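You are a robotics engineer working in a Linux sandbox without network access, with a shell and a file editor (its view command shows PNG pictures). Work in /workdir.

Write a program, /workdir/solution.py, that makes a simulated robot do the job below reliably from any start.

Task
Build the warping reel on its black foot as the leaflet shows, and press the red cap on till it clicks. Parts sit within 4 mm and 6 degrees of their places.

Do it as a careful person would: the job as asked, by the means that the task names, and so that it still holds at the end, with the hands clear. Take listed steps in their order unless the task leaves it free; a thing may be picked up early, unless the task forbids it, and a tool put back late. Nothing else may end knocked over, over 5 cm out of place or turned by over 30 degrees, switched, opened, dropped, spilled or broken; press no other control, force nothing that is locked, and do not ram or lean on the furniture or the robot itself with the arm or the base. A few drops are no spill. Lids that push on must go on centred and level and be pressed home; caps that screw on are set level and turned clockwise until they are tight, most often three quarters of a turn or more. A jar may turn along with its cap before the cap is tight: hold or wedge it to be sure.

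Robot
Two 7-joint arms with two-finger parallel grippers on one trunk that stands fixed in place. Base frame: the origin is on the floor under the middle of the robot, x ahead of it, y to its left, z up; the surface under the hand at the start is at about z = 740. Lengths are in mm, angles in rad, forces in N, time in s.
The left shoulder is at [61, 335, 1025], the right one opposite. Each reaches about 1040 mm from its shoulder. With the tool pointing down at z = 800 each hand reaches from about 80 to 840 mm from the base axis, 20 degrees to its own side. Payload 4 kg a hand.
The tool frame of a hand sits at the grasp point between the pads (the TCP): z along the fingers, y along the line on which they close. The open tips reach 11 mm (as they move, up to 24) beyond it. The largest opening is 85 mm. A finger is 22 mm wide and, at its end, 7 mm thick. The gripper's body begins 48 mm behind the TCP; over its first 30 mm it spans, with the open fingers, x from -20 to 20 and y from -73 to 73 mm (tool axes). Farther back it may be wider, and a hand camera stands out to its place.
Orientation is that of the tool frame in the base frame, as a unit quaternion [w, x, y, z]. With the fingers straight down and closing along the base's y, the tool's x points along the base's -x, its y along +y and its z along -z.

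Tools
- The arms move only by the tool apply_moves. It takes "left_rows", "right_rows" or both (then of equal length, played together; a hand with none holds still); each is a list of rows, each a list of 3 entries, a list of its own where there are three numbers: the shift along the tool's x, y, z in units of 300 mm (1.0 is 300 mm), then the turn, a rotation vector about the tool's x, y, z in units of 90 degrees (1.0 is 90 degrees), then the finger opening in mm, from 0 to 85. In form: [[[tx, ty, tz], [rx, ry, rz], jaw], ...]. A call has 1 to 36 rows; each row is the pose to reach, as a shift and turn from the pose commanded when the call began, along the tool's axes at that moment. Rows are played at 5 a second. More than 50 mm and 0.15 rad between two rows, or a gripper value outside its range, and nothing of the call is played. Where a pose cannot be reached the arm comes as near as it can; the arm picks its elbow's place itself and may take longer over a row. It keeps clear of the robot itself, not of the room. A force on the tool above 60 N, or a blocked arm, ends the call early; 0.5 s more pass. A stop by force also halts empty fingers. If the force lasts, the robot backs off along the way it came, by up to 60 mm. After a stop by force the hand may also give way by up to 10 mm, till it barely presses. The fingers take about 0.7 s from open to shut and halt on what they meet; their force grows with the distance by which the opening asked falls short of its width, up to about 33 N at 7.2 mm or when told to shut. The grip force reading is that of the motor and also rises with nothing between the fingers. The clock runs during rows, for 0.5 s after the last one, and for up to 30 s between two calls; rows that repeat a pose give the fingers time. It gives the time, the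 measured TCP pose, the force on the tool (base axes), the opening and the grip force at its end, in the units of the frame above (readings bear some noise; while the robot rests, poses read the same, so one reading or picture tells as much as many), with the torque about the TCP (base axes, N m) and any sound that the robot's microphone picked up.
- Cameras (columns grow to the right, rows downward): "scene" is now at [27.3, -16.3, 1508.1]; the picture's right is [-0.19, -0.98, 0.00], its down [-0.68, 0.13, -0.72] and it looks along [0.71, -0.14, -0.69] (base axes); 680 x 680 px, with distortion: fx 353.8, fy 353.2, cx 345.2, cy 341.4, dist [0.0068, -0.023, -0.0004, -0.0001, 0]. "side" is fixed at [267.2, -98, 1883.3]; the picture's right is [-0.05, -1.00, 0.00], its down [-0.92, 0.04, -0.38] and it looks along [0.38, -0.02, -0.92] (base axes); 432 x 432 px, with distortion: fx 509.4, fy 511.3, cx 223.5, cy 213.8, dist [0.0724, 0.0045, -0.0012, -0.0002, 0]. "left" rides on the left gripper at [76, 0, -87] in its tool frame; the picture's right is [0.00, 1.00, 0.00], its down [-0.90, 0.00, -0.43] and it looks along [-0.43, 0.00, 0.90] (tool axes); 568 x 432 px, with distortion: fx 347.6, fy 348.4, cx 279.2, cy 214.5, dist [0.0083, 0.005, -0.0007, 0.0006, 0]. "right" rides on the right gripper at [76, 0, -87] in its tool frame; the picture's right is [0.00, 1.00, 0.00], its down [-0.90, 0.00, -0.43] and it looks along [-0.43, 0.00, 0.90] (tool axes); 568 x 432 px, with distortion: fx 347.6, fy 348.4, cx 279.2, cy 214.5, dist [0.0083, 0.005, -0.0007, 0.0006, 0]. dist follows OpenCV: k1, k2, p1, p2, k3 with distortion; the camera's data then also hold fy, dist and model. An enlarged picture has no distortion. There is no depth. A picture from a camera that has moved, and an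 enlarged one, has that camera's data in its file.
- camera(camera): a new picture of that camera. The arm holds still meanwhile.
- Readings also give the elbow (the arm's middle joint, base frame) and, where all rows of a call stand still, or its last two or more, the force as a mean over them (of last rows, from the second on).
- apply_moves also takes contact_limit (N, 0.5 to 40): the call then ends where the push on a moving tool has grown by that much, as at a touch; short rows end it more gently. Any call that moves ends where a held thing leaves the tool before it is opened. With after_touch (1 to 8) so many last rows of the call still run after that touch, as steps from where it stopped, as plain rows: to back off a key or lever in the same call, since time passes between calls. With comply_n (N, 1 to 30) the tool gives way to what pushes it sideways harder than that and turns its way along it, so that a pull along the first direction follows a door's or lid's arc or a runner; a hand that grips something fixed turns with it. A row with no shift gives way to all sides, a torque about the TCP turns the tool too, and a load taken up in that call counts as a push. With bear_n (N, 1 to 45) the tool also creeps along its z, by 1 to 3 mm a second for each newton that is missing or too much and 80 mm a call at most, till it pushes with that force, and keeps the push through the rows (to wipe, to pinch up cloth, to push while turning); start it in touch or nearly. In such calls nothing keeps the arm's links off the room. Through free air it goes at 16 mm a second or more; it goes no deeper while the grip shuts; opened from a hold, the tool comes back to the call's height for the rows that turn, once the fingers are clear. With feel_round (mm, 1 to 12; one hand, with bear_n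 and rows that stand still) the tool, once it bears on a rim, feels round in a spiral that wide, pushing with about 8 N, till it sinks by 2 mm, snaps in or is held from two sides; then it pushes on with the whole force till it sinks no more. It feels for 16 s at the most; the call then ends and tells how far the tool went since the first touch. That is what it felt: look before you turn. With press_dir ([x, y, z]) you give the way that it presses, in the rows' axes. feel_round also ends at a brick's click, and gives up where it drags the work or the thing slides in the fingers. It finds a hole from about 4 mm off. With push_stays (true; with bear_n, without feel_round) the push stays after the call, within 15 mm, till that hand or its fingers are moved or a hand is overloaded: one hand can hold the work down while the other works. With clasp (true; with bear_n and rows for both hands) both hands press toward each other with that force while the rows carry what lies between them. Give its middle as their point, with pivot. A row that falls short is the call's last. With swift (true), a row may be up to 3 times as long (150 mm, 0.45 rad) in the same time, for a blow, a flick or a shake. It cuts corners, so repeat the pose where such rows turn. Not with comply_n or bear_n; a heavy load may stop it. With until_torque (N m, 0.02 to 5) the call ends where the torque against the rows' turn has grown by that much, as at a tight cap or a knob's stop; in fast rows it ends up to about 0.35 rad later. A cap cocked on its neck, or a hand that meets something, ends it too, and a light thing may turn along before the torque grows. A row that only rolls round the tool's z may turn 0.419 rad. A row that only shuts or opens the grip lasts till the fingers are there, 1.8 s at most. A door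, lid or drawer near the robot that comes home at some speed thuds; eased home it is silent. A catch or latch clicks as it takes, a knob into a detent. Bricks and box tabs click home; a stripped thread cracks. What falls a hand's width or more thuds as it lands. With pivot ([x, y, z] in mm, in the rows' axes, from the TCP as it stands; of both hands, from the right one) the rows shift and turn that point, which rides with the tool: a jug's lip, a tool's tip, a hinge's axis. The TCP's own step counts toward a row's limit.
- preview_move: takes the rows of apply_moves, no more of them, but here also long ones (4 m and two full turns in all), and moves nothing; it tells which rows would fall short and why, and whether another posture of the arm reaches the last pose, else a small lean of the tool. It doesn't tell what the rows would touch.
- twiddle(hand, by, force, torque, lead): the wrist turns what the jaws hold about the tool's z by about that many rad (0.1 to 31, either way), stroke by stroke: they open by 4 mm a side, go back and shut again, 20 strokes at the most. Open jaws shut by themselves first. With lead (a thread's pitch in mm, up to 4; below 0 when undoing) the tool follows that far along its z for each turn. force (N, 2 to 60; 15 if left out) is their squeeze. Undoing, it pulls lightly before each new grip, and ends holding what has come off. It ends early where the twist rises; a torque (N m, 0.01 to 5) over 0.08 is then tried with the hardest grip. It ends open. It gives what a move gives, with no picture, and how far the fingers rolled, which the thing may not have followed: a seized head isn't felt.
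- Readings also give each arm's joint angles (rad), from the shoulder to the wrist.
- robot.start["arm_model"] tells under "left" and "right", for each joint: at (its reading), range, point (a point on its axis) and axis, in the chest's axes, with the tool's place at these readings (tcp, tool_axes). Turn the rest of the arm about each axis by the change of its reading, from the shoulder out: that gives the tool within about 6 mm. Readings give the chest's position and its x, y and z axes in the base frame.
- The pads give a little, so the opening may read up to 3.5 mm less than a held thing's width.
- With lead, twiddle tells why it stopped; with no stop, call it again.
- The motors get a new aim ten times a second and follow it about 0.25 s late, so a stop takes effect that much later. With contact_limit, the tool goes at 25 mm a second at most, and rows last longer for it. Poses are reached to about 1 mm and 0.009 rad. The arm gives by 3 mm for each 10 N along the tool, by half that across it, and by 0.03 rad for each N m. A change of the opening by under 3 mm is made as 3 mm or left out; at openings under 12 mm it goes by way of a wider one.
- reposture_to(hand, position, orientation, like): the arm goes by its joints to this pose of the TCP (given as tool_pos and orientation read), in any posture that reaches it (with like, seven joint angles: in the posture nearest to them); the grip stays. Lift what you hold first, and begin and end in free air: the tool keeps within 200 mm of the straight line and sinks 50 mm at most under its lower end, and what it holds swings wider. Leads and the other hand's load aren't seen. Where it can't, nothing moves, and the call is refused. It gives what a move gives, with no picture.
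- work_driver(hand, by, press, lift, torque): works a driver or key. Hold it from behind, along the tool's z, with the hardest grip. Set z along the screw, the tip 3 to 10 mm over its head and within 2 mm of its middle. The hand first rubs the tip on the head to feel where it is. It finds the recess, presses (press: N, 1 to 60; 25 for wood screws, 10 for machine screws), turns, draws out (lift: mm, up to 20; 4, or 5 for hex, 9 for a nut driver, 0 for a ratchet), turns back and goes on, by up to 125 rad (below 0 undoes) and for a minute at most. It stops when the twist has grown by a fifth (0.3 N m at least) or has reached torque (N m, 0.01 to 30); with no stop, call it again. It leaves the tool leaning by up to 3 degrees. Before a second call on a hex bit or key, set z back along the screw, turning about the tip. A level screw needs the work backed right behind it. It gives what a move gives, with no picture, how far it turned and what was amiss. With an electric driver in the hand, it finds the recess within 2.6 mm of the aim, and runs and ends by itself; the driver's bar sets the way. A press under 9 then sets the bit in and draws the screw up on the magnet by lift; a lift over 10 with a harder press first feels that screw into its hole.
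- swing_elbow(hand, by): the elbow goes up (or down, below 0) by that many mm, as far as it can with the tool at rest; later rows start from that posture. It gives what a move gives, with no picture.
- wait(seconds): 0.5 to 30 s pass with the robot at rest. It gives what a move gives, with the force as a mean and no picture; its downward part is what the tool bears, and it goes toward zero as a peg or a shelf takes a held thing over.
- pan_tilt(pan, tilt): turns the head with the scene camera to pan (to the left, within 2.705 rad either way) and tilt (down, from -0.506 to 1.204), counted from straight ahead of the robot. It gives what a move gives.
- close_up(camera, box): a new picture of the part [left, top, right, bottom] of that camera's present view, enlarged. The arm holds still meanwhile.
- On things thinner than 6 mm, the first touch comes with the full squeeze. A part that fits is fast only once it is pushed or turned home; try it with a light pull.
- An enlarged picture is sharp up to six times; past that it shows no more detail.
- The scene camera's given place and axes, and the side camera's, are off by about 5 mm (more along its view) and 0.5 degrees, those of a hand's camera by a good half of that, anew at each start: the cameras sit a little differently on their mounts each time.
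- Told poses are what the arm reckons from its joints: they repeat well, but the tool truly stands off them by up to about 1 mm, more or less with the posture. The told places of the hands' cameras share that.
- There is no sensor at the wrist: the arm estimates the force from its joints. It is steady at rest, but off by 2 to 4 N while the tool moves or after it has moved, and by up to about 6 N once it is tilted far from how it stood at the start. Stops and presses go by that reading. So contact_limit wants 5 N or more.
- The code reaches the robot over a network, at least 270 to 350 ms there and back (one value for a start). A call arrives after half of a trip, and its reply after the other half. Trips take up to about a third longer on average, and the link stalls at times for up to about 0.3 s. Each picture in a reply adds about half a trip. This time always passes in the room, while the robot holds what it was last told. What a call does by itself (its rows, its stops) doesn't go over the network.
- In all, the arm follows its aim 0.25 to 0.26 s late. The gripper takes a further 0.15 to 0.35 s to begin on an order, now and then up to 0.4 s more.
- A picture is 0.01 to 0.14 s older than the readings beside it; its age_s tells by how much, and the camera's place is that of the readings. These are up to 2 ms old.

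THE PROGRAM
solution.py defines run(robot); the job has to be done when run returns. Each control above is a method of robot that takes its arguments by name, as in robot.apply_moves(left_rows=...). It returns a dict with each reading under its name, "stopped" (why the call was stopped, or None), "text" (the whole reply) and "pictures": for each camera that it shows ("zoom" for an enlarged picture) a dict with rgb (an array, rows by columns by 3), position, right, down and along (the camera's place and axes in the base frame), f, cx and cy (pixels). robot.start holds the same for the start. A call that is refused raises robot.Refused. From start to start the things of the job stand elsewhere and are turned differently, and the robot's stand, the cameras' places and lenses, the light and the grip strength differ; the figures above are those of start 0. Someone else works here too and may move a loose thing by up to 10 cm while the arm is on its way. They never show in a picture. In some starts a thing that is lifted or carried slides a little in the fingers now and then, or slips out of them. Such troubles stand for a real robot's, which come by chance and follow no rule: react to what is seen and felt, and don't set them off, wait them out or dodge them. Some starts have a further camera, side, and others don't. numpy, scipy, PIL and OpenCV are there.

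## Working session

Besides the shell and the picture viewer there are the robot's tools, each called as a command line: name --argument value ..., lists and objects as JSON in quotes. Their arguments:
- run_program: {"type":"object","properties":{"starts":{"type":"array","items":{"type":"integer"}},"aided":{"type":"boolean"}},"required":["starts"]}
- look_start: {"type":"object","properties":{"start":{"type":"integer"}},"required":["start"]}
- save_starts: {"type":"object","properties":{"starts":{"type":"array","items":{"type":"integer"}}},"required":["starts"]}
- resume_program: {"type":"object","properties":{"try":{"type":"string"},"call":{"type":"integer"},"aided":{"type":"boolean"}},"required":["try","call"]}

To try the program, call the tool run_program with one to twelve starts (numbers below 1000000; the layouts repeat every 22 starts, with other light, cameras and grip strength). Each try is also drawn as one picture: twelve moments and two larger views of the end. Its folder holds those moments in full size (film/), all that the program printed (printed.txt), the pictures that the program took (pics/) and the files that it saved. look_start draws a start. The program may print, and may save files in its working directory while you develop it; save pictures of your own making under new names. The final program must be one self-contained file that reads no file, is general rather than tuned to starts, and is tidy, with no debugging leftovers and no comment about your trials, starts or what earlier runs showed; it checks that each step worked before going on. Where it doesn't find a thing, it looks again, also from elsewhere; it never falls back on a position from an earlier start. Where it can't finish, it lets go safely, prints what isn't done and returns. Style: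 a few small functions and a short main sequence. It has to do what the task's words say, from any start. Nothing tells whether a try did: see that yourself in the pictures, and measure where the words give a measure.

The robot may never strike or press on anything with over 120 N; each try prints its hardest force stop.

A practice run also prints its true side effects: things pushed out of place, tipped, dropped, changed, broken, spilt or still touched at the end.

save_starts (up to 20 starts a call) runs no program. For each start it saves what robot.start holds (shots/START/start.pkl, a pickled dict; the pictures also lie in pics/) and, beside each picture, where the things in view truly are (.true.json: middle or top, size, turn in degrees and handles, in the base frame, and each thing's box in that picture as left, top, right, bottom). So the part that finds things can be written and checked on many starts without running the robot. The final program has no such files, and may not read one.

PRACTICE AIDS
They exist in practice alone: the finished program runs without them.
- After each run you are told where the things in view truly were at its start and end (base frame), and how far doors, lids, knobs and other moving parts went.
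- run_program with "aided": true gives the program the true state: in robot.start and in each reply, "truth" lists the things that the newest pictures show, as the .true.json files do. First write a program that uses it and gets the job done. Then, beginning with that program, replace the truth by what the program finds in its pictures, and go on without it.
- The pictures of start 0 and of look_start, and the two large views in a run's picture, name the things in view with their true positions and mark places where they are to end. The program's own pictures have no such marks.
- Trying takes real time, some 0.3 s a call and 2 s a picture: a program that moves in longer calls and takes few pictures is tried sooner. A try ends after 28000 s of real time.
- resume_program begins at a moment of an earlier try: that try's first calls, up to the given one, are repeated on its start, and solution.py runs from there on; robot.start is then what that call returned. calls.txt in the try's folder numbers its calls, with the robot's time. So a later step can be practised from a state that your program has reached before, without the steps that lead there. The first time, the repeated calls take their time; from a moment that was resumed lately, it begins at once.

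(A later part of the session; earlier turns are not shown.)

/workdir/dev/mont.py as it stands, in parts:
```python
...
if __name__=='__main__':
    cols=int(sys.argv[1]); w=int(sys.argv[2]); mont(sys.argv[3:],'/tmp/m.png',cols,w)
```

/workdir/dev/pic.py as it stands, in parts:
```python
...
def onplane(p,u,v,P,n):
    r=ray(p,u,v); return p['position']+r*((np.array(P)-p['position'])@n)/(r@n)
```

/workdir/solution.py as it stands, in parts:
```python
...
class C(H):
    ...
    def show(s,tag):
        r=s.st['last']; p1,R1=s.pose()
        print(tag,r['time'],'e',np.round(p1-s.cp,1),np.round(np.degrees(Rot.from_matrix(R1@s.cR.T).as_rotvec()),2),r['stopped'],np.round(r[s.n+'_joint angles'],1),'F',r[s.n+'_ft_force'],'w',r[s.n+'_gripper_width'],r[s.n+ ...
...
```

```bash
cd /workdir
cat > dev/p1_geom.py <<'EOF'
"""Builds the warping reel: ring, lower cross, four staves, upper cross, cap.

Every part is found by its colour and measured by fitting its edges to pictures of a hand camera.
Just before it goes on, the held part and its seat are measured in the same picture.
Lengths are in mm, angles in degrees; a pose is a 4 x 4 matrix in the base frame.
"""
from functools import cached_property, lru_cache
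from itertools import product

import cv2
import numpy as np
from numpy.linalg import inv, norm
from scipy.spatial import ConvexHull
from scipy.spatial.transform import Rotation

TABLE_Z = 740.0
UP = np.array([0.0, 0.0, 1.0])


# ---------------------------------------------------------------- poses

def frame(at=(0, 0, 0), axes=np.eye(3)):
    pose = np.eye(4)
    pose[:3, :3], pose[:3, 3] = axes, at
    return pose


def shift(x=0.0, y=0.0, z=0.0):
    return frame((x, y, z))


def turn(x=0.0, y=0.0, z=0.0, about=(0, 0, 0)):
    """The turn by a rotation vector about a point."""
    axes = Rotation.from_rotvec([x, y, z], degrees=True).as_matrix()
    return frame(about - axes @ about, axes)


def turn_of(pose):
    return Rotation.from_matrix(pose[:3, :3]).as_rotvec(degrees=True)


def carry(pose, points):
    return np.asarray(points, float) @ pose[:3, :3].T + pose[:3, 3]


def unit(vectors):
    return vectors / np.maximum(norm(vectors, axis=-1, keepdims=True), 1e-9)


def bearing(vector):
    return np.degrees(np.arctan2(vector[1], vector[0]))


def angle_between(a, b):
    return np.degrees(np.arccos(np.clip(unit(a) @ unit(b), -1, 1)))


def wrapped(angle, period=360.0):
    return (angle + period / 2) % period - period / 2


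def between(start, end, share):
    """The pose that lies this share of the straight way from one pose to another."""
    axes = start[:3, :3] @ turn(*(share * turn_of(inv(start) @ end)))[:3, :3]
    return frame(start[:3, 3] + share * (end[:3, 3] - start[:3, 3]), axes)


def pointing(heading, tilt):
    """Tool axes with the fingers tilted from straight down toward a heading, and the camera on top."""
    return turn(z=heading) @ turn(y=-tilt) @ turn(x=180)


# ---------------------------------------------------------------- shapes

def line(start, end, spacing):
    """Points along a line, each followed by its direction."""
    start, end = np.asarray(start, float), np.asarray(end, float)
    count = max(int(round(norm(end - start) / spacing)), 1)
    points = start + np.outer((np.arange(count) + 0.5) / count, end - start)
    return np.hstack([points, np.tile(unit(end - start), (count, 1))])


def circle(radius, z, x=0.0, count=None):
    """Points round a level circle, each followed by its direction."""
    count = count or int(np.clip(8 * radius, 24, 96))
    angle = np.arange(count) * 2 * np.pi / count
    cos, sin, zero = np.cos(angle), np.sin(angle), np.zeros(count)
    return np.c_[x + radius * cos, radius * sin, zero + z, -sin, cos, zero]


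def box(xs, ys, zs):
    return np.array(list(product(xs, ys, zs)), float)


def prism_edges(outline, half_width, spacing):
    """The edges of an outline in x and z that is drawn out along y."""
    edges = [line((x, -half_width, z), (x, half_width, z), spacing / 1.5) for x, z in outline]
    for (x0, z0), (x1, z1), y in zip(outline * 2, (outline[1:] + outline[:1]) * 2,
                                     np.repeat([-half_width, half_width], len(outline))):
        edges.append(line((x0, y, z0), (x1, y, z1), spacing))
    return np.vstack(edges)


class Shape:
    """A solid made of convex pieces, each given by its corners, with the edges that show in a picture."""

    def __init__(self, pieces, edges=np.empty((0, 6)), name="", colour=""):
        self.pieces, self.sharp_edges, self.name, self.colour = pieces, edges, name, colour
        self.hulls = [ConvexHull(piece) for piece in pieces]
        self.planes = [np.unique(hull.equations.round(4), axis=0) for hull in self.hulls]
        self.corners = np.vstack(pieces)

    @cached_property
    def skin(self):
        """Points on the surface, close enough together to test for collisions."""
        points = [self.corners]
        for hull in self.hulls:
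            ends = {tuple(sorted((face[k], face[k - 1]))) for face in hull.simplices for k in range(3)}
            points += [line(hull.points[a], hull.points[b], 8)[:, :3] for a, b in ends]
        points = np.vstack(points)
        cells = np.unique(np.floor(points / 5), axis=0, return_index=True)[1]
        return np.vstack([self.corners, points[cells]])

    def edges(self, eye):
        return self.sharp_edges

    def gap(self, points):
        """How far each point is outside the solid, or somewhat less."""
        return np.min([(points @ planes[:, :3].T + planes[:, 3]).max(1) for planes in self.planes], axis=0)

    def hides(self, points, eye, swell):
        """Which points lie behind the solid, swollen by a margin, as seen from the eye."""
        hidden = np.zeros(len(points), bool)
        for planes in self.planes:
            outside = points @ planes[:, :3].T + planes[:, 3] - swell
            slope = (eye - points) @ planes[:, :3].T
            crossing = -outside / np.where(np.abs(slope) < 1e-9, 1e-9, slope)
            enter = np.where(slope < 0, crossing, 0).max(1)
            leave = np.where(slope >= 0, crossing, 0.85).min(1)
            hidden |= np.maximum(enter, 0) < np.minimum(leave, 0.85)
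        return hidden


class Turned(Shape):
    """A solid of revolution about z, given as convex sections, each a list of (radius, z)."""

    def __init__(self, sections, bores=(), name="", colour=""):
        self.sections = sections
        pieces = [np.vstack([circle(r, z, count=20)[:, :3] for r, z in section]) for section in sections]
        rims = sorted({rim for section in sections for rim in section} | set(bores))
        super().__init__(pieces, np.vstack([circle(r, z) for r, z in rims]), name, colour)

    def edges(self, eye):
        """The rims, and the outlines of the walls as seen from the eye."""
        edges = [self.sharp_edges]
        for section in self.sections:
            for (r0, z0), (r1, z1) in zip(section, section[1:]):
                cos = (r0 + (r1 - r0) * (eye[2] - z0) / (z1 - z0)) / max(norm(eye[:2]), 1e-6)
                for side in (-1, 1) if abs(cos) < 1 else ():
                    angle = np.arctan2(eye[1], eye[0]) + side * np.arccos(cos)
                    x, y = np.cos(angle), np.sin(angle)
                    spacing = 2.5 if z1 - z0 > 30 else 1.0
                    edges.append(line((r0 * x, r0 * y, z0), (r1 * x, r1 * y, z1), spacing))
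        return np.vstack(edges)


class Thing:
    """A shape at a pose."""

    def __init__(self, shape, pose):
        self.shape, self.pose = shape, pose

    @property
    def at(self):
        return self.pose[:3, 3]

    def gap(self, points):
        """The least distance of these points from the thing, up to 30 mm."""
        local = carry(inv(self.pose), points)
        corners = self.shape.corners
        near = local[((local > corners.min(0) - 30) & (local < corners.max(0) + 30)).all(1)]
        return min(self.shape.gap(near).min(), 30.0) if len(near) else 30.0

    def clearance(self, others):
        skin = carry(self.pose, self.shape.skin)
        gaps = [other.gap(skin) for other in others]
        gaps += [self.gap(carry(other.pose, other.shape.skin)) for other, gap in zip(others, gaps) if gap < 30]
        return min(gaps, default=30.0)

    def lowest(self):
        return carry(self.pose, self.shape.corners)[:, 2].min()

    def hides(self, points, eye, swell):
        back = inv(self.pose)
        return self.shape.hides(carry(back, points), carry(back, eye), swell)


# ---------------------------------------------------------------- the parts of the kit and the hand

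HOLE_X, NOTCH_X = 116.0, 13.7
BOSS_TOP, AXLE_TOP = 26.0, 202.0

FOOT = Turned([[(78, 0), (78, 12), (30, 18)], [(30, 18), (26, BOSS_TOP)],
               [(5, BOSS_TOP), (5, 190), (4, 191.5)], [(3, 191.5), (3, 200), (2, AXLE_TOP)]],
              name="foot", colour="grey")
RING = Turned([[(26.9, -4), (26.9, 4)]], [(5.3, -4), (5.3, 4)], "bearing ring", "white")
STAVE = Turned([[(2.5, -76), (5, -71), (5, -60)], [(9, -60), (9, 60)], [(5, 60), (5, 71), (2.5, 76)]],
               name="stave", colour="tan")
CAP = Turned([[(11, -9), (11, 5), (6.5, 9)]], [(3.3, -9)], "cap", "red")
ARM = Shape([box((-130, -NOTCH_X), (-13, 13), (-9, 9)), box((NOTCH_X, 130), (-13, 13), (-9, 9)),
             box((-20, 20), (-13, 13), (-9, 0))],
            np.vstack([prism_edges([(-130, -9), (130, -9), (130, 9), (NOTCH_X, 9), (NOTCH_X, 0), (-NOTCH_X, 0),
                                    (-NOTCH_X, 9), (-130, 9)], 13, 3)]
                      + [circle(5.6, z, x) for x, top in ((-HOLE_X, 9), (0, 0), (HOLE_X, 9)) for z in (-9, top)]),
            "cross arm", "orange")
RACK = Shape([box((-105, 105), (-80, 80), (0, 6)), box((-11, 89), (-52, 52), (6, 24))],
             np.vstack([prism_edges([(-105, 0), (105, 0), (105, 6), (-105, 6)], 80, 5),
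                        prism_edges([(-11, 6), (89, 6), (89, 24), (-11, 24)], 52, 5)]), "rack", "tan")
RACK_HOLES = [(x, y, 84.0) for x in (10, 68) for y in (-30, 30)]
LEAFLET = Shape([np.vstack([box((0, 193), (-210, 210), (0,)), box((94, 99), (-210, 210), (265,))])])

CAMERA_MOUNT = shift(76, 0, -87) @ turn(y=-25.5) @ turn(z=90)
WRIST_BEHIND = 309.5


def tip_reach(opening):
    """How far the finger tips, which move on an arc, reach beyond the TCP."""
    return 23.0 + 57.15 * (np.sqrt(1 - (opening / 114.3 - 0.103) ** 2) - 0.995)


@lru_cache
def finger_tips(opening):
    tip, half = tip_reach(opening), opening / 2
    return Shape([box((-11, 11), (half, half + 7.5), (tip - 38, tip)) * (1, side, 1) for side in (-1, 1)])


@lru_cache
def hand_body(opening):
    """The hand without its finger tips: links, body, cameras and wrist."""
    tip, half = tip_reach(opening), opening / 2
    link = np.vstack([box((-14, 14), (half + 1, half + 10), (tip - 35,)),
                      box((-14, 14), (half + 1, half + 32), (tip - 48, tip - 57)),
                      box((-20, 20), (5, 62 + opening / 9), (-64, -92))])
    barrel = [np.vstack([circle(r, z, count=10)[:, :3] for z in zs])
              for r, zs in ((42, (-90, -150)), (46, (-150, -260)), (62, (-260, -365)))]
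    return Shape([link, link * (1, -1, 1), box((-20, 20), (-25, 25), (-90, -48)), *barrel,
                  carry(CAMERA_MOUNT, box((-20, 20), (-14, 14), (-27, 0))), box((30, 78), (-8, 8), (-130, -100)),
                  box((30, 86), (-48, 48), (-170, -135)), box((-55, -30), (-18, 18), (-120, -76))])


def hand_at(pose, opening):
    return [Thing(finger_tips(round(opening)), pose), Thing(hand_body(round(opening)), pose)]


EOF
cat > dev/p2_vision.py <<'EOF'
# ---------------------------------------------------------------- pictures

HUES = {"green": (-0.17, 0.19), "grey": (0.03, 0.03), "tan": (0.19, 0.33), "orange": (0.45, 0.58),
        "red": (0.80, 0.12)}


class View:
    """A picture without distortion, with its camera's pose and the hand that shows in it."""

    def __init__(self, picture, correction=np.eye(4), hand=()):
        self.f, self.centre, self.hand = picture["f"], np.array([picture["cx"], picture["cy"]]), list(hand)
        self.rgb = np.ascontiguousarray(picture["rgb"]).astype(np.float32)
        if "dist" in picture:
            lens = np.array([[self.f, 0, self.centre[0]], [0, picture["fy"], self.centre[1]], [0, 0, 1]])
            ideal = lens.copy()
            ideal[1, 1] = self.f
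            maps = cv2.initUndistortRectifyMap(lens, np.array(picture["dist"]), None, ideal,
                                               self.rgb.shape[1::-1], cv2.CV_32FC1)
            self.rgb = cv2.remap(self.rgb, *maps, cv2.INTER_LINEAR, borderMode=cv2.BORDER_REPLICATE)
        axes = Rotation.from_matrix(np.c_[picture["right"], picture["down"], picture["along"]]).as_matrix()
        self.pose = frame(picture["position"], axes) @ correction
        self.eye, self.slopes = self.pose[:3, 3], {}

    def pixels(self, points):
        local = (points - self.eye) @ self.pose[:3, :3]
        return self.f * local[..., :2] / np.maximum(local[..., 2:], 1e-3) + self.centre

    def rays(self, pixels):
        flat = (np.asarray(pixels, float) - self.centre) / self.f
        return unit(np.concatenate([flat, np.ones_like(flat[..., :1])], -1) @ self.pose[:3, :3].T)

    def on_level(self, pixels, z):
        rays = self.rays(pixels)
        return self.eye + rays * (z - self.eye[2]) / np.minimum(rays[..., 2:], -1e-3)

    def shows(self, points, things=()):
        """Which points are in the picture, and hidden neither by these things nor by the hand."""
        pixels = self.pixels(points)
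        shown = ((pixels > 4) & (pixels < np.array(self.rgb.shape[1::-1]) - 5)).all(1)
        for thing, swell in [(thing, -0.15) for thing in things] + [(thing, 0.8) for thing in self.hand]:
            shown[shown] = ~thing.hides(points[shown], self.eye, swell)
        return shown

    @staticmethod
    def sample(image, pixels):
        grid = pixels.astype(np.float32).reshape(len(pixels), -1, 2)
        return cv2.remap(image, grid, None, cv2.INTER_LINEAR).reshape(pixels.shape[:-1] + image.shape[2:])

    def contrast(self, pixels, normals, blur):
        """How sharply the colour changes along each normal, for the brightness there."""
        if blur not in self.slopes:
            soft = cv2.GaussianBlur(self.rgb, (0, 0), blur)
            dx, dy = (cv2.Sobel(soft, -1, *order, scale=blur / 8) for order in ((1, 0), (0, 1)))
            light = cv2.GaussianBlur(soft.mean(2), (0, 0), 3 * blur)[..., None] + 40
            self.slopes[blur] = np.dstack([(dx * dx).sum(2), (dx * dy).sum(2), (dy * dy).sum(2)]) / light ** 2
        xx, xy, yy = np.moveaxis(self.sample(self.slopes[blur], pixels), -1, 0)
        x, y = normals[..., 0], normals[..., 1]
        across = np.sqrt(np.maximum(xx * x * x + 2 * xy * x * y + yy * y * y, 0))
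        along = np.sqrt(np.maximum(xx * y * y - 2 * xy * x * y + yy * x * x, 0))
        return np.maximum(across - along, 0)

    @cached_property
    def colours(self):
        """A mask for each colour of the kit, with the table's green as the measure of the light."""
        logs = np.log(cv2.GaussianBlur(self.rgb, (0, 0), 1.0) + 4)
        hue, light = -np.diff(logs, axis=2), logs.mean(2)
        nearest = np.argmin([norm(hue - value, axis=2) for value in HUES.values()], axis=0)
        table = (nearest == 0) & (light > 3.8)
        table_light = np.log(110)
        if table.mean() > 0.03:
            hue, table_light = hue - 0.6 * (np.median(hue[table], 0) - HUES["green"]), np.median(light[table])
            nearest = np.argmin([norm(hue - value, axis=2) for value in HUES.values()], axis=0)
        masks = {name: nearest == k for k, name in enumerate(HUES)}
        masks["white"] = (norm(hue - (0.03, 0.04), axis=2) < 0.16) & (light > min(table_light + 0.35, 5.3))
        masks["grey"] &= ~masks["white"]
        return {name: mask.astype(np.float32) for name, mask in masks.items()}


# ---------------------------------------------------------------- fitting shapes to pictures

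def visible_edges(things, view, others):
    """The points and directions of the things' edges that this view should show."""
    edges = []
    for thing in things:
        own = thing.shape.edges(carry(inv(thing.pose), view.eye))
        edges.append(np.hstack([carry(thing.pose, own[:, :3]), own[:, 3:] @ thing.pose[:3, :3].T]))
    edges = np.vstack(edges)
    edges = edges[view.shows(edges[:, :3], [*things, *others])]
    return edges[:, :3], edges[:, 3:]


def project_edges(view, points, directions):
    pixels = view.pixels(points)
    along = unit(view.pixels(points + 0.2 * directions) - pixels)
    return pixels, along[..., ::-1] * (1, -1)


def edge_scores(things, views, others, moves, blur=1.0):
    """For each move of the things, the share of their edges that the views bear out."""
    moves, total, count = np.array(moves), 0.0, 0
    for view in views:
        points, directions = visible_edges(things, view, others)
        if len(points):
            thin = slice(None, None, 1 + len(points) * len(moves) // 300000)
            axes = moves[:, :3, :3].transpose(0, 2, 1)
            pixels, normals = project_edges(view, points[thin] @ axes + moves[:, None, :3, 3], directions[thin] @ axes)
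            contrast = view.contrast(pixels, normals, blur)
            total += (contrast / (contrast + 0.02)).mean(1) * len(points)
            count += len(points)
    return np.zeros(len(moves)) + total / max(count, 40)


def edge_score(things, views, others=()):
    return edge_scores(things, views, others, [np.eye(4)])[0]


def move_all(things, move):
    for thing in things:
        thing.pose = move @ thing.pose


def search(things, views, others, reach, spin=0.0):
    """Shifts the things on the level by up to `reach`, and turns them, to where their edges show best."""
    scale = max(view.f / norm(things[0].at - view.eye) for view in views)
    step = max(reach / 10, 1.5 / scale)
    blur = float(2 ** np.round(np.log2(max(step * scale * 0.6, 1))))
    offsets = np.arange(-round(reach / step), round(reach / step) + 1) * step
    angles = np.arange(-spin, spin + 0.1, 1.0)
    turns = [turn(z=angle, about=things[0].at) for angle in angles]
    moves = [shift(x, y) @ turned for turned in turns for x, y in product(offsets, offsets)]
    move_all(things, moves[np.argmax(edge_scores(things, views, others, moves, blur))])


def edge_offsets(view, pixels, normals, window):
    """The way along each normal to the nearest clear edge, and how clear it is."""
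    steps = np.arange(-2 * window - 1, 2 * window + 1.1, 0.5)
    contrast = view.contrast(pixels[:, None] + steps[:, None] * normals[:, None], normals[:, None], 1.0)
    before, middle, after = contrast[:, :-4], contrast[:, 2:-2], contrast[:, 4:]
    peak = (middle >= contrast[:, 1:-3]) & (middle > contrast[:, 3:-1])
    clear = peak * middle ** 2 / (middle ** 2 + 0.02 ** 2)
    rows, best = np.arange(len(pixels)), np.argmax(clear * np.exp(-0.5 * (steps[2:-2] / window) ** 2), axis=1)
    before, middle, after = before[rows, best], middle[rows, best], after[rows, best]
    fine = np.clip(0.5 * (after - before) / np.maximum(2 * middle - before - after, 1e-6), -0.5, 0.5)
    return steps[2:-2][best] + fine, clear[rows, best]


def fit(things, views, others, slack, windows=(5, 4, 3, 2, 1.5, 1.5)):
    """Moves the things as one till their edges lie on those in the views; gives the share borne out.

    `slack` tells how far their pose may be off: along x, y, z and about x, y, z.
    """
    slack, moved = np.maximum(np.array(slack, float), 1e-3), np.zeros(6)
    for window in windows:
        pivot, rows, offsets, weights = things[0].at.copy(), [], [], []
        for view in views:
            points, directions = visible_edges(things, view, others)
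            if len(points) < 6:
                continue
            pixels, normals = project_edges(view, points, directions)
            offset, clear = edge_offsets(view, pixels, normals, window)
            slope = np.stack([((view.pixels(points + 0.1 * axis) - pixels) * normals).sum(1) * 10
                              for axis in np.eye(3)], axis=1)
            rows.append(np.hstack([slope, np.radians(np.cross(points - pivot, slope))]))
            offsets.append(offset)
            weights.append(clear * min(1.0, 100 / len(points)))
        if not rows:
            return 0.0
        rows, offsets, weights, step = np.vstack(rows), np.hstack(offsets), np.hstack(weights), np.zeros(6)
        for spread in (window, window * 0.7, window * 0.5, window * 0.5):
            weighted = rows.T * weights / (1 + ((offsets - rows @ step) / spread) ** 2) ** 2
            step = np.linalg.solve(weighted @ rows + np.diag(slack ** -2), weighted @ offsets - moved / slack ** 2)
        move_all(things, shift(*step[:3]) @ turn(*step[3:], about=pivot))
        moved += step
    return edge_score(things, views, others)


def colour_share(thing, views, others):
    """The share of the thing's place in the views that has its colour."""
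    core = np.vstack([line(piece.mean(0), corner, 3)[:-1, :3] for piece in thing.shape.pieces for corner in piece])
    core, found = carry(thing.pose, core), []
    for view in views:
        shown = core[view.shows(core, others)]
        if len(shown):
            found += list(view.sample(view.colours[thing.shape.colour], view.pixels(shown)))
    return np.mean(found) if len(found) > 10 else 0.0


EOF
cat > dev/dbg.py <<'EOF'
# dev helpers: exec'd on top of the solution's namespace
import json, glob
def load(f, corr=np.eye(4), opening=None):
    d=json.load(open(f.replace('.png','.json'))); d={k:(np.array(v) if isinstance(v,list) else v) for k,v in d.items()}
    d['rgb']=cv2.imread(f)[:,:,::-1].copy(); v=View(d,corr)
    if opening is not None: v.hand=hand_at(v.pose@inv(corr)@inv(CAMERA_MOUNT),opening)
    return v
def overlay(view, things, others=(), k=1):
    im=np.clip(view.rgb,0,255).astype(np.uint8)[:,:,::-1].copy()
    if k!=1: im=cv2.resize(im,None,fx=k,fy=k,interpolation=cv2.INTER_CUBIC)
    if things:
        P,_=visible_edges(things,view,others)
        for u,v in view.pixels(P):
            cv2.circle(im,(int(round(((u+.5)*k-.5)*16)),int(round(((v+.5)*k-.5)*16))),12,(255,255,0),-1,cv2.LINE_AA,4)
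    return im
def classes(view):
    im=np.zeros(view.rgb.shape,np.uint8)
    for n,c in dict(green=(0,90,0),grey=(80,80,80),tan=(110,170,200),orange=(0,120,255),red=(0,0,255),white=(255,255,255)).items(): im[view.colours[n]>0]=c
    return im
def sheet(ims,cols=3,w=568,out='/tmp/m.png'):
    ims=[cv2.resize(i,(w,int(i.shape[0]*w/i.shape[1])),interpolation=cv2.INTER_AREA) for i in ims]; h=max(i.shape[0] for i in ims)
    W=np.zeros((h*((len(ims)+cols-1)//cols),w*cols,3),np.uint8)
    for k,i in enumerate(ims): W[(k//cols)*h:(k//cols)*h+i.shape[0],(k%cols)*w:(k%cols+1)*w]=i
    cv2.imwrite(out,W)
def desc(t): return f"{t.shape.name} at {np.round(t.at,2)} yaw {bearing(t.pose[:3,0]):.2f} axis {np.round(np.degrees(np.arcsin(np.clip(t.pose[:2,2],-1,1))),1)}{'' if t.pose[2,2]>0 else ' DOWN'}"
np.set_printoptions(precision=2,suppress=True,linewidth=170)
EOF
cat > dev/env.py <<'EOF'
import glob
for _f in sorted(glob.glob('/workdir/dev/p[0-9]_*.py'))+['/workdir/dev/dbg.py']: exec(compile(open(_f).read(),_f,'exec'))
EOF
cat > /tmp/t1.py <<'EOF'
exec(open('/workdir/dev/env.py').read())
import time
A='runs/003_start0/pics/'; B='runs/004_start0/pics/'; ims=[]
def go(t,files,op,slack,reach=5,others=()):
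    vs=[load(f+'.png',opening=op) for f in files]; t0=time.time()
    search([t],vs[:1],others,reach); s=fit([t],vs,others,slack); print(desc(t),round(s,2),round(colour_share(t,vs,others),2),round(time.time()-t0,2)); ims.append(overlay(vs[-1],[t],others)); return t
go(Thing(FOOT,shift(694,-137,740)),[A+'015_right',A+'017_zoom'],85,(3,3,3,0,0,0))
go(Thing(FOOT,shift(694,-137,740)),[A+'015_right',A+'016_zoom'],85,(3,3,3,0,0,0))
go(Thing(STAVE,shift(710,-330,824)),[A+'021_right',A+'022_zoom'],85,(3,3,3,1,1,0))
go(Thing(RACK,shift(700,-360,740)),[A+'021_right'],85,(3,3,3,0,0,3))
go(Thing(RING,shift(624,-357,750)),[A+'026_zoom'],85,(3,3,3,3,3,0))
go(Thing(CAP,shift(585,-419,752)@turn(x=10,y=-16)),[A+'027_zoom'],85,(3,3,3,13,13,0))
a=go(Thing(ARM,shift(694,-137,968)@turn(z=-45)@shift(0,25)),[B+'042_left'],26,(3,3,3,3,3,3))
go(Thing(FOOT,shift(694,-137,740)),[B+'042_left',B+'043_zoom'],26,(3,3,3,0,0,0),others=[a])
go(Thing(RACK,shift(700,-360,740)),[B+'042_left'],26,(3,3,3,0,0,3),others=[a])
sheet(ims)
EOF
python3 /tmp/t1.py
```

```text
foot at [ 695.31 -134.74  738.14] yaw -0.00 axis [-0. -0.] 0.59 0.68 0.51
foot at [ 693.95 -136.57  739.76] yaw -0.00 axis [-0.  0.] 0.5 0.56 0.41
stave at [ 713.15 -330.89  822.32] yaw 0.00 axis [-0.6  0.1] 0.59 0.97 0.34
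rack at [ 699.03 -360.59  738.14] yaw -0.17 axis [-0. -0.] 0.43 0.93 0.18
bearing ring at [ 621.75 -356.73  747.79] yaw -0.00 axis [-0.4 -0. ] 0.94 0.76 0.23
cap at [ 582.32 -418.47  747.6 ] yaw 0.88 axis [-18.4  -2.7] 0.53 0.94 0.25
cross arm at [ 712.93 -116.23  969.  ] yaw -44.57 axis [0.5 0.8] 0.89 0.62 0.19
foot at [ 694.21 -135.77  744.25] yaw -0.00 axis [0. 0.] 0.7 0.23 0.44
rack at [ 700.07 -360.04  741.61] yaw 0.16 axis [0. 0.] 0.59 0.99 0.18
```

View /tmp/m.png

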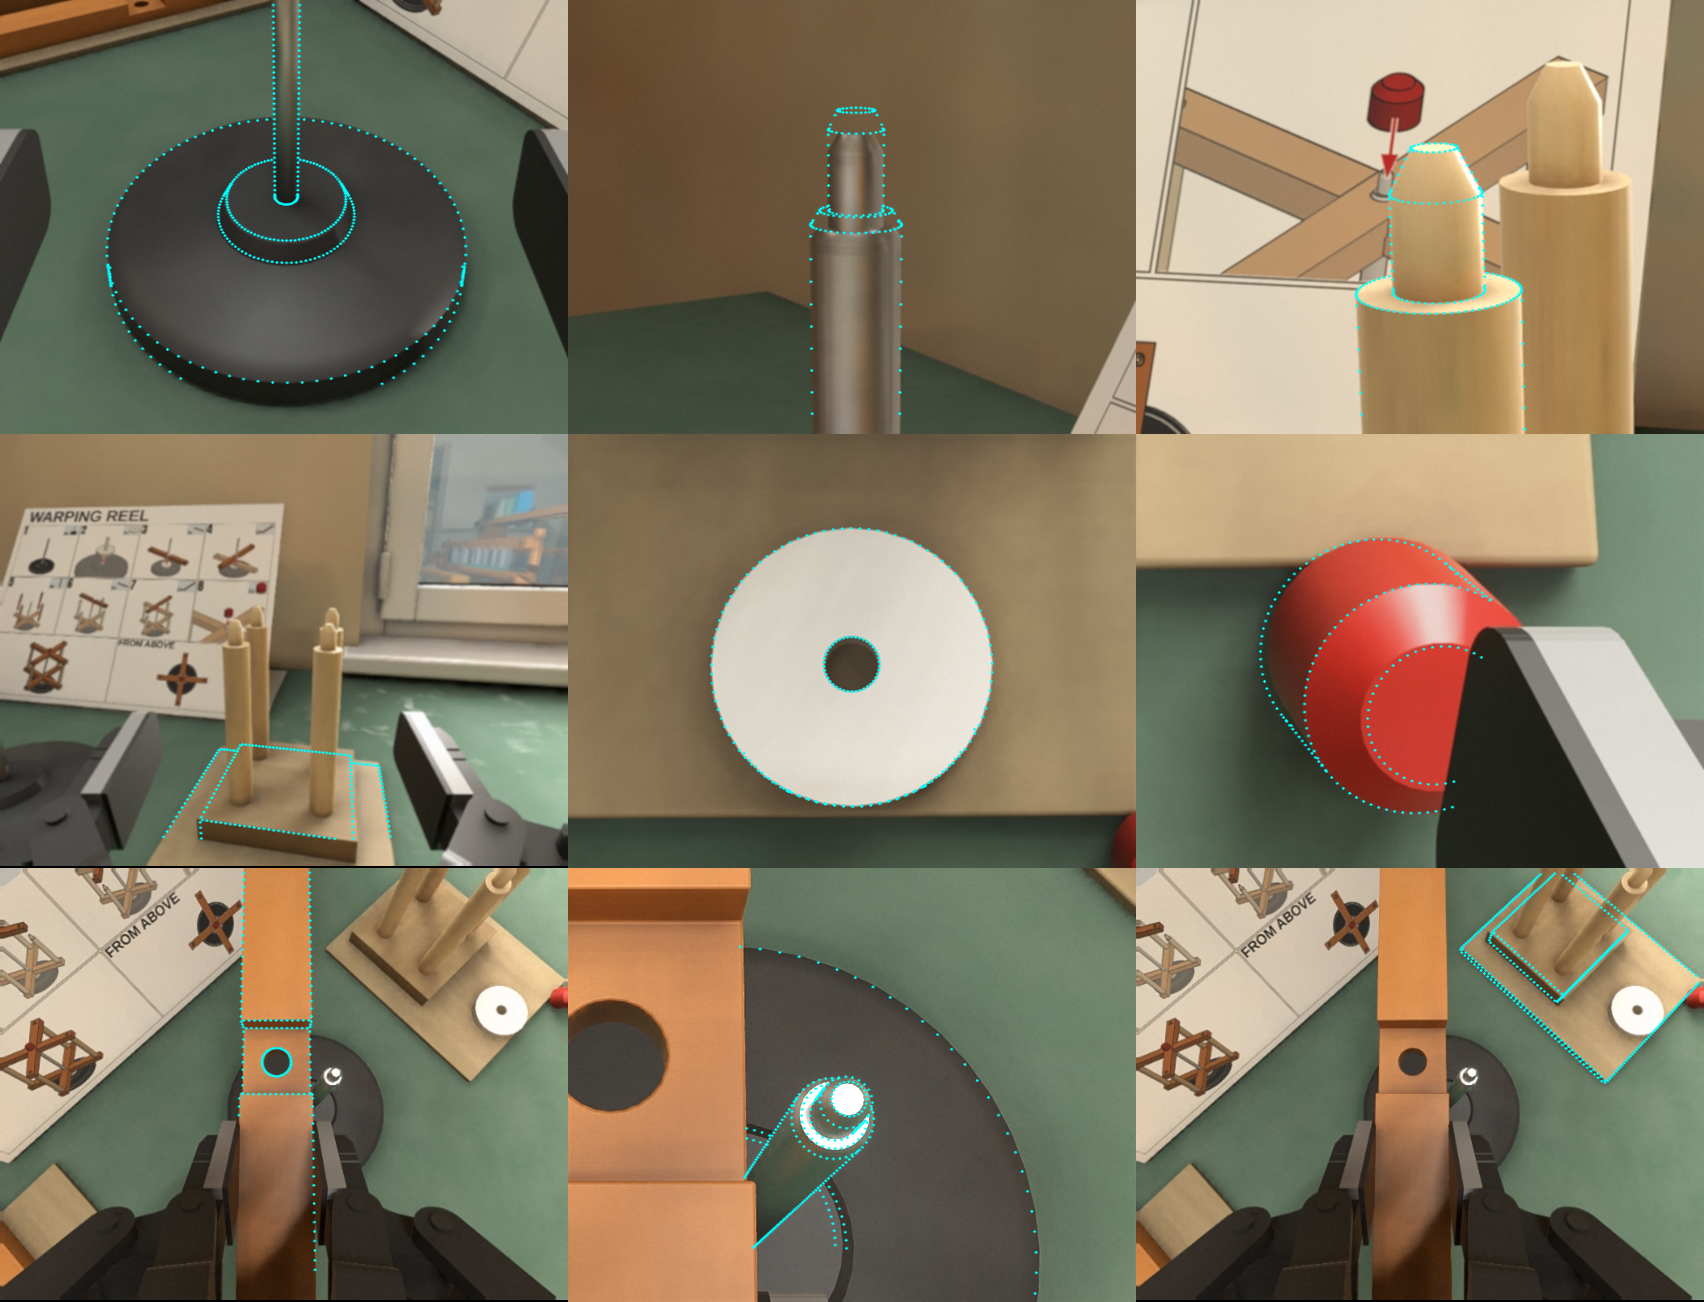

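```bash
cd /workdir; cat > /tmp/t2.py <<'EOF'
exec(open('/workdir/dev/env.py').read())
A='runs/003_start0/pics/'; B='runs/004_start0/pics/'; C='runs/002_start0/pics/'
for w,z in [(A+'009_left',A+'010_zoom'),(A+'009_left',A+'011_zoom'),(A+'015_right',A+'017_zoom'),(A+'021_right',A+'022_zoom'),(B+'039_left',B+'040_zoom'),(B+'042_left',B+'043_zoom'),(A+'033_right',A+'034_zoom'),(C+'000_scene',C+'006_zoom'),(C+'000_scene',C+'007_zoom')]:
    W=load(w+'.png'); Z=load(z+'.png'); h,wd=Z.rgb.shape[:2]
    g=np.dstack(np.meshgrid(np.arange(wd),np.arange(h))).astype(float)
    k=Z.f/W.f; px=(g-Z.centre)/k+W.centre
    up=cv2.remap(W.rgb,px.astype(np.float32),None,cv2.INTER_CUBIC).mean(2); zz=cv2.GaussianBlur(Z.rgb.mean(2),(0,0),k*0.7)
    M=np.eye(2,3,dtype=np.float32)
    c,M=cv2.findTransformECC(zz[20:-20,20:-20].copy(),up[20:-20,20:-20].copy(),M,cv2.MOTION_TRANSLATION)
    print(z,round(k,2),round(c,3),M[:,2],M[:,2]/k)
EOF
python3 /tmp/t2.py
```

```text
runs/003_start0/pics/010_zoom 4.0 0.991 [-1.61 -0.73] [-0.4  -0.18]
runs/003_start0/pics/011_zoom 5.03 0.991 [-2.11 -1.54] [-0.42 -0.31]
runs/003_start0/pics/017_zoom 2.0 0.996 [0.03 1.1 ] [0.01 0.55]
runs/003_start0/pics/022_zoom 5.98 0.991 [-0.95 -2.54] [-0.16 -0.42]
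runs/004_start0/pics/040_zoom 3.01 0.997 [-0.87 -0.91] [-0.29 -0.3 ]
runs/004_start0/pics/043_zoom 4.01 0.99 [-0.88 -1.69] [-0.22 -0.42]
runs/003_start0/pics/034_zoom 2.01 0.996 [-0.68 -0.22] [-0.34 -0.11]
runs/002_start0/pics/006_zoom 6.47 0.973 [-1.42 -2.66] [-0.22 -0.41]
runs/002_start0/pics/007_zoom 6.79 0.987 [-1.82 -1.72] [-0.27 -0.25]
```

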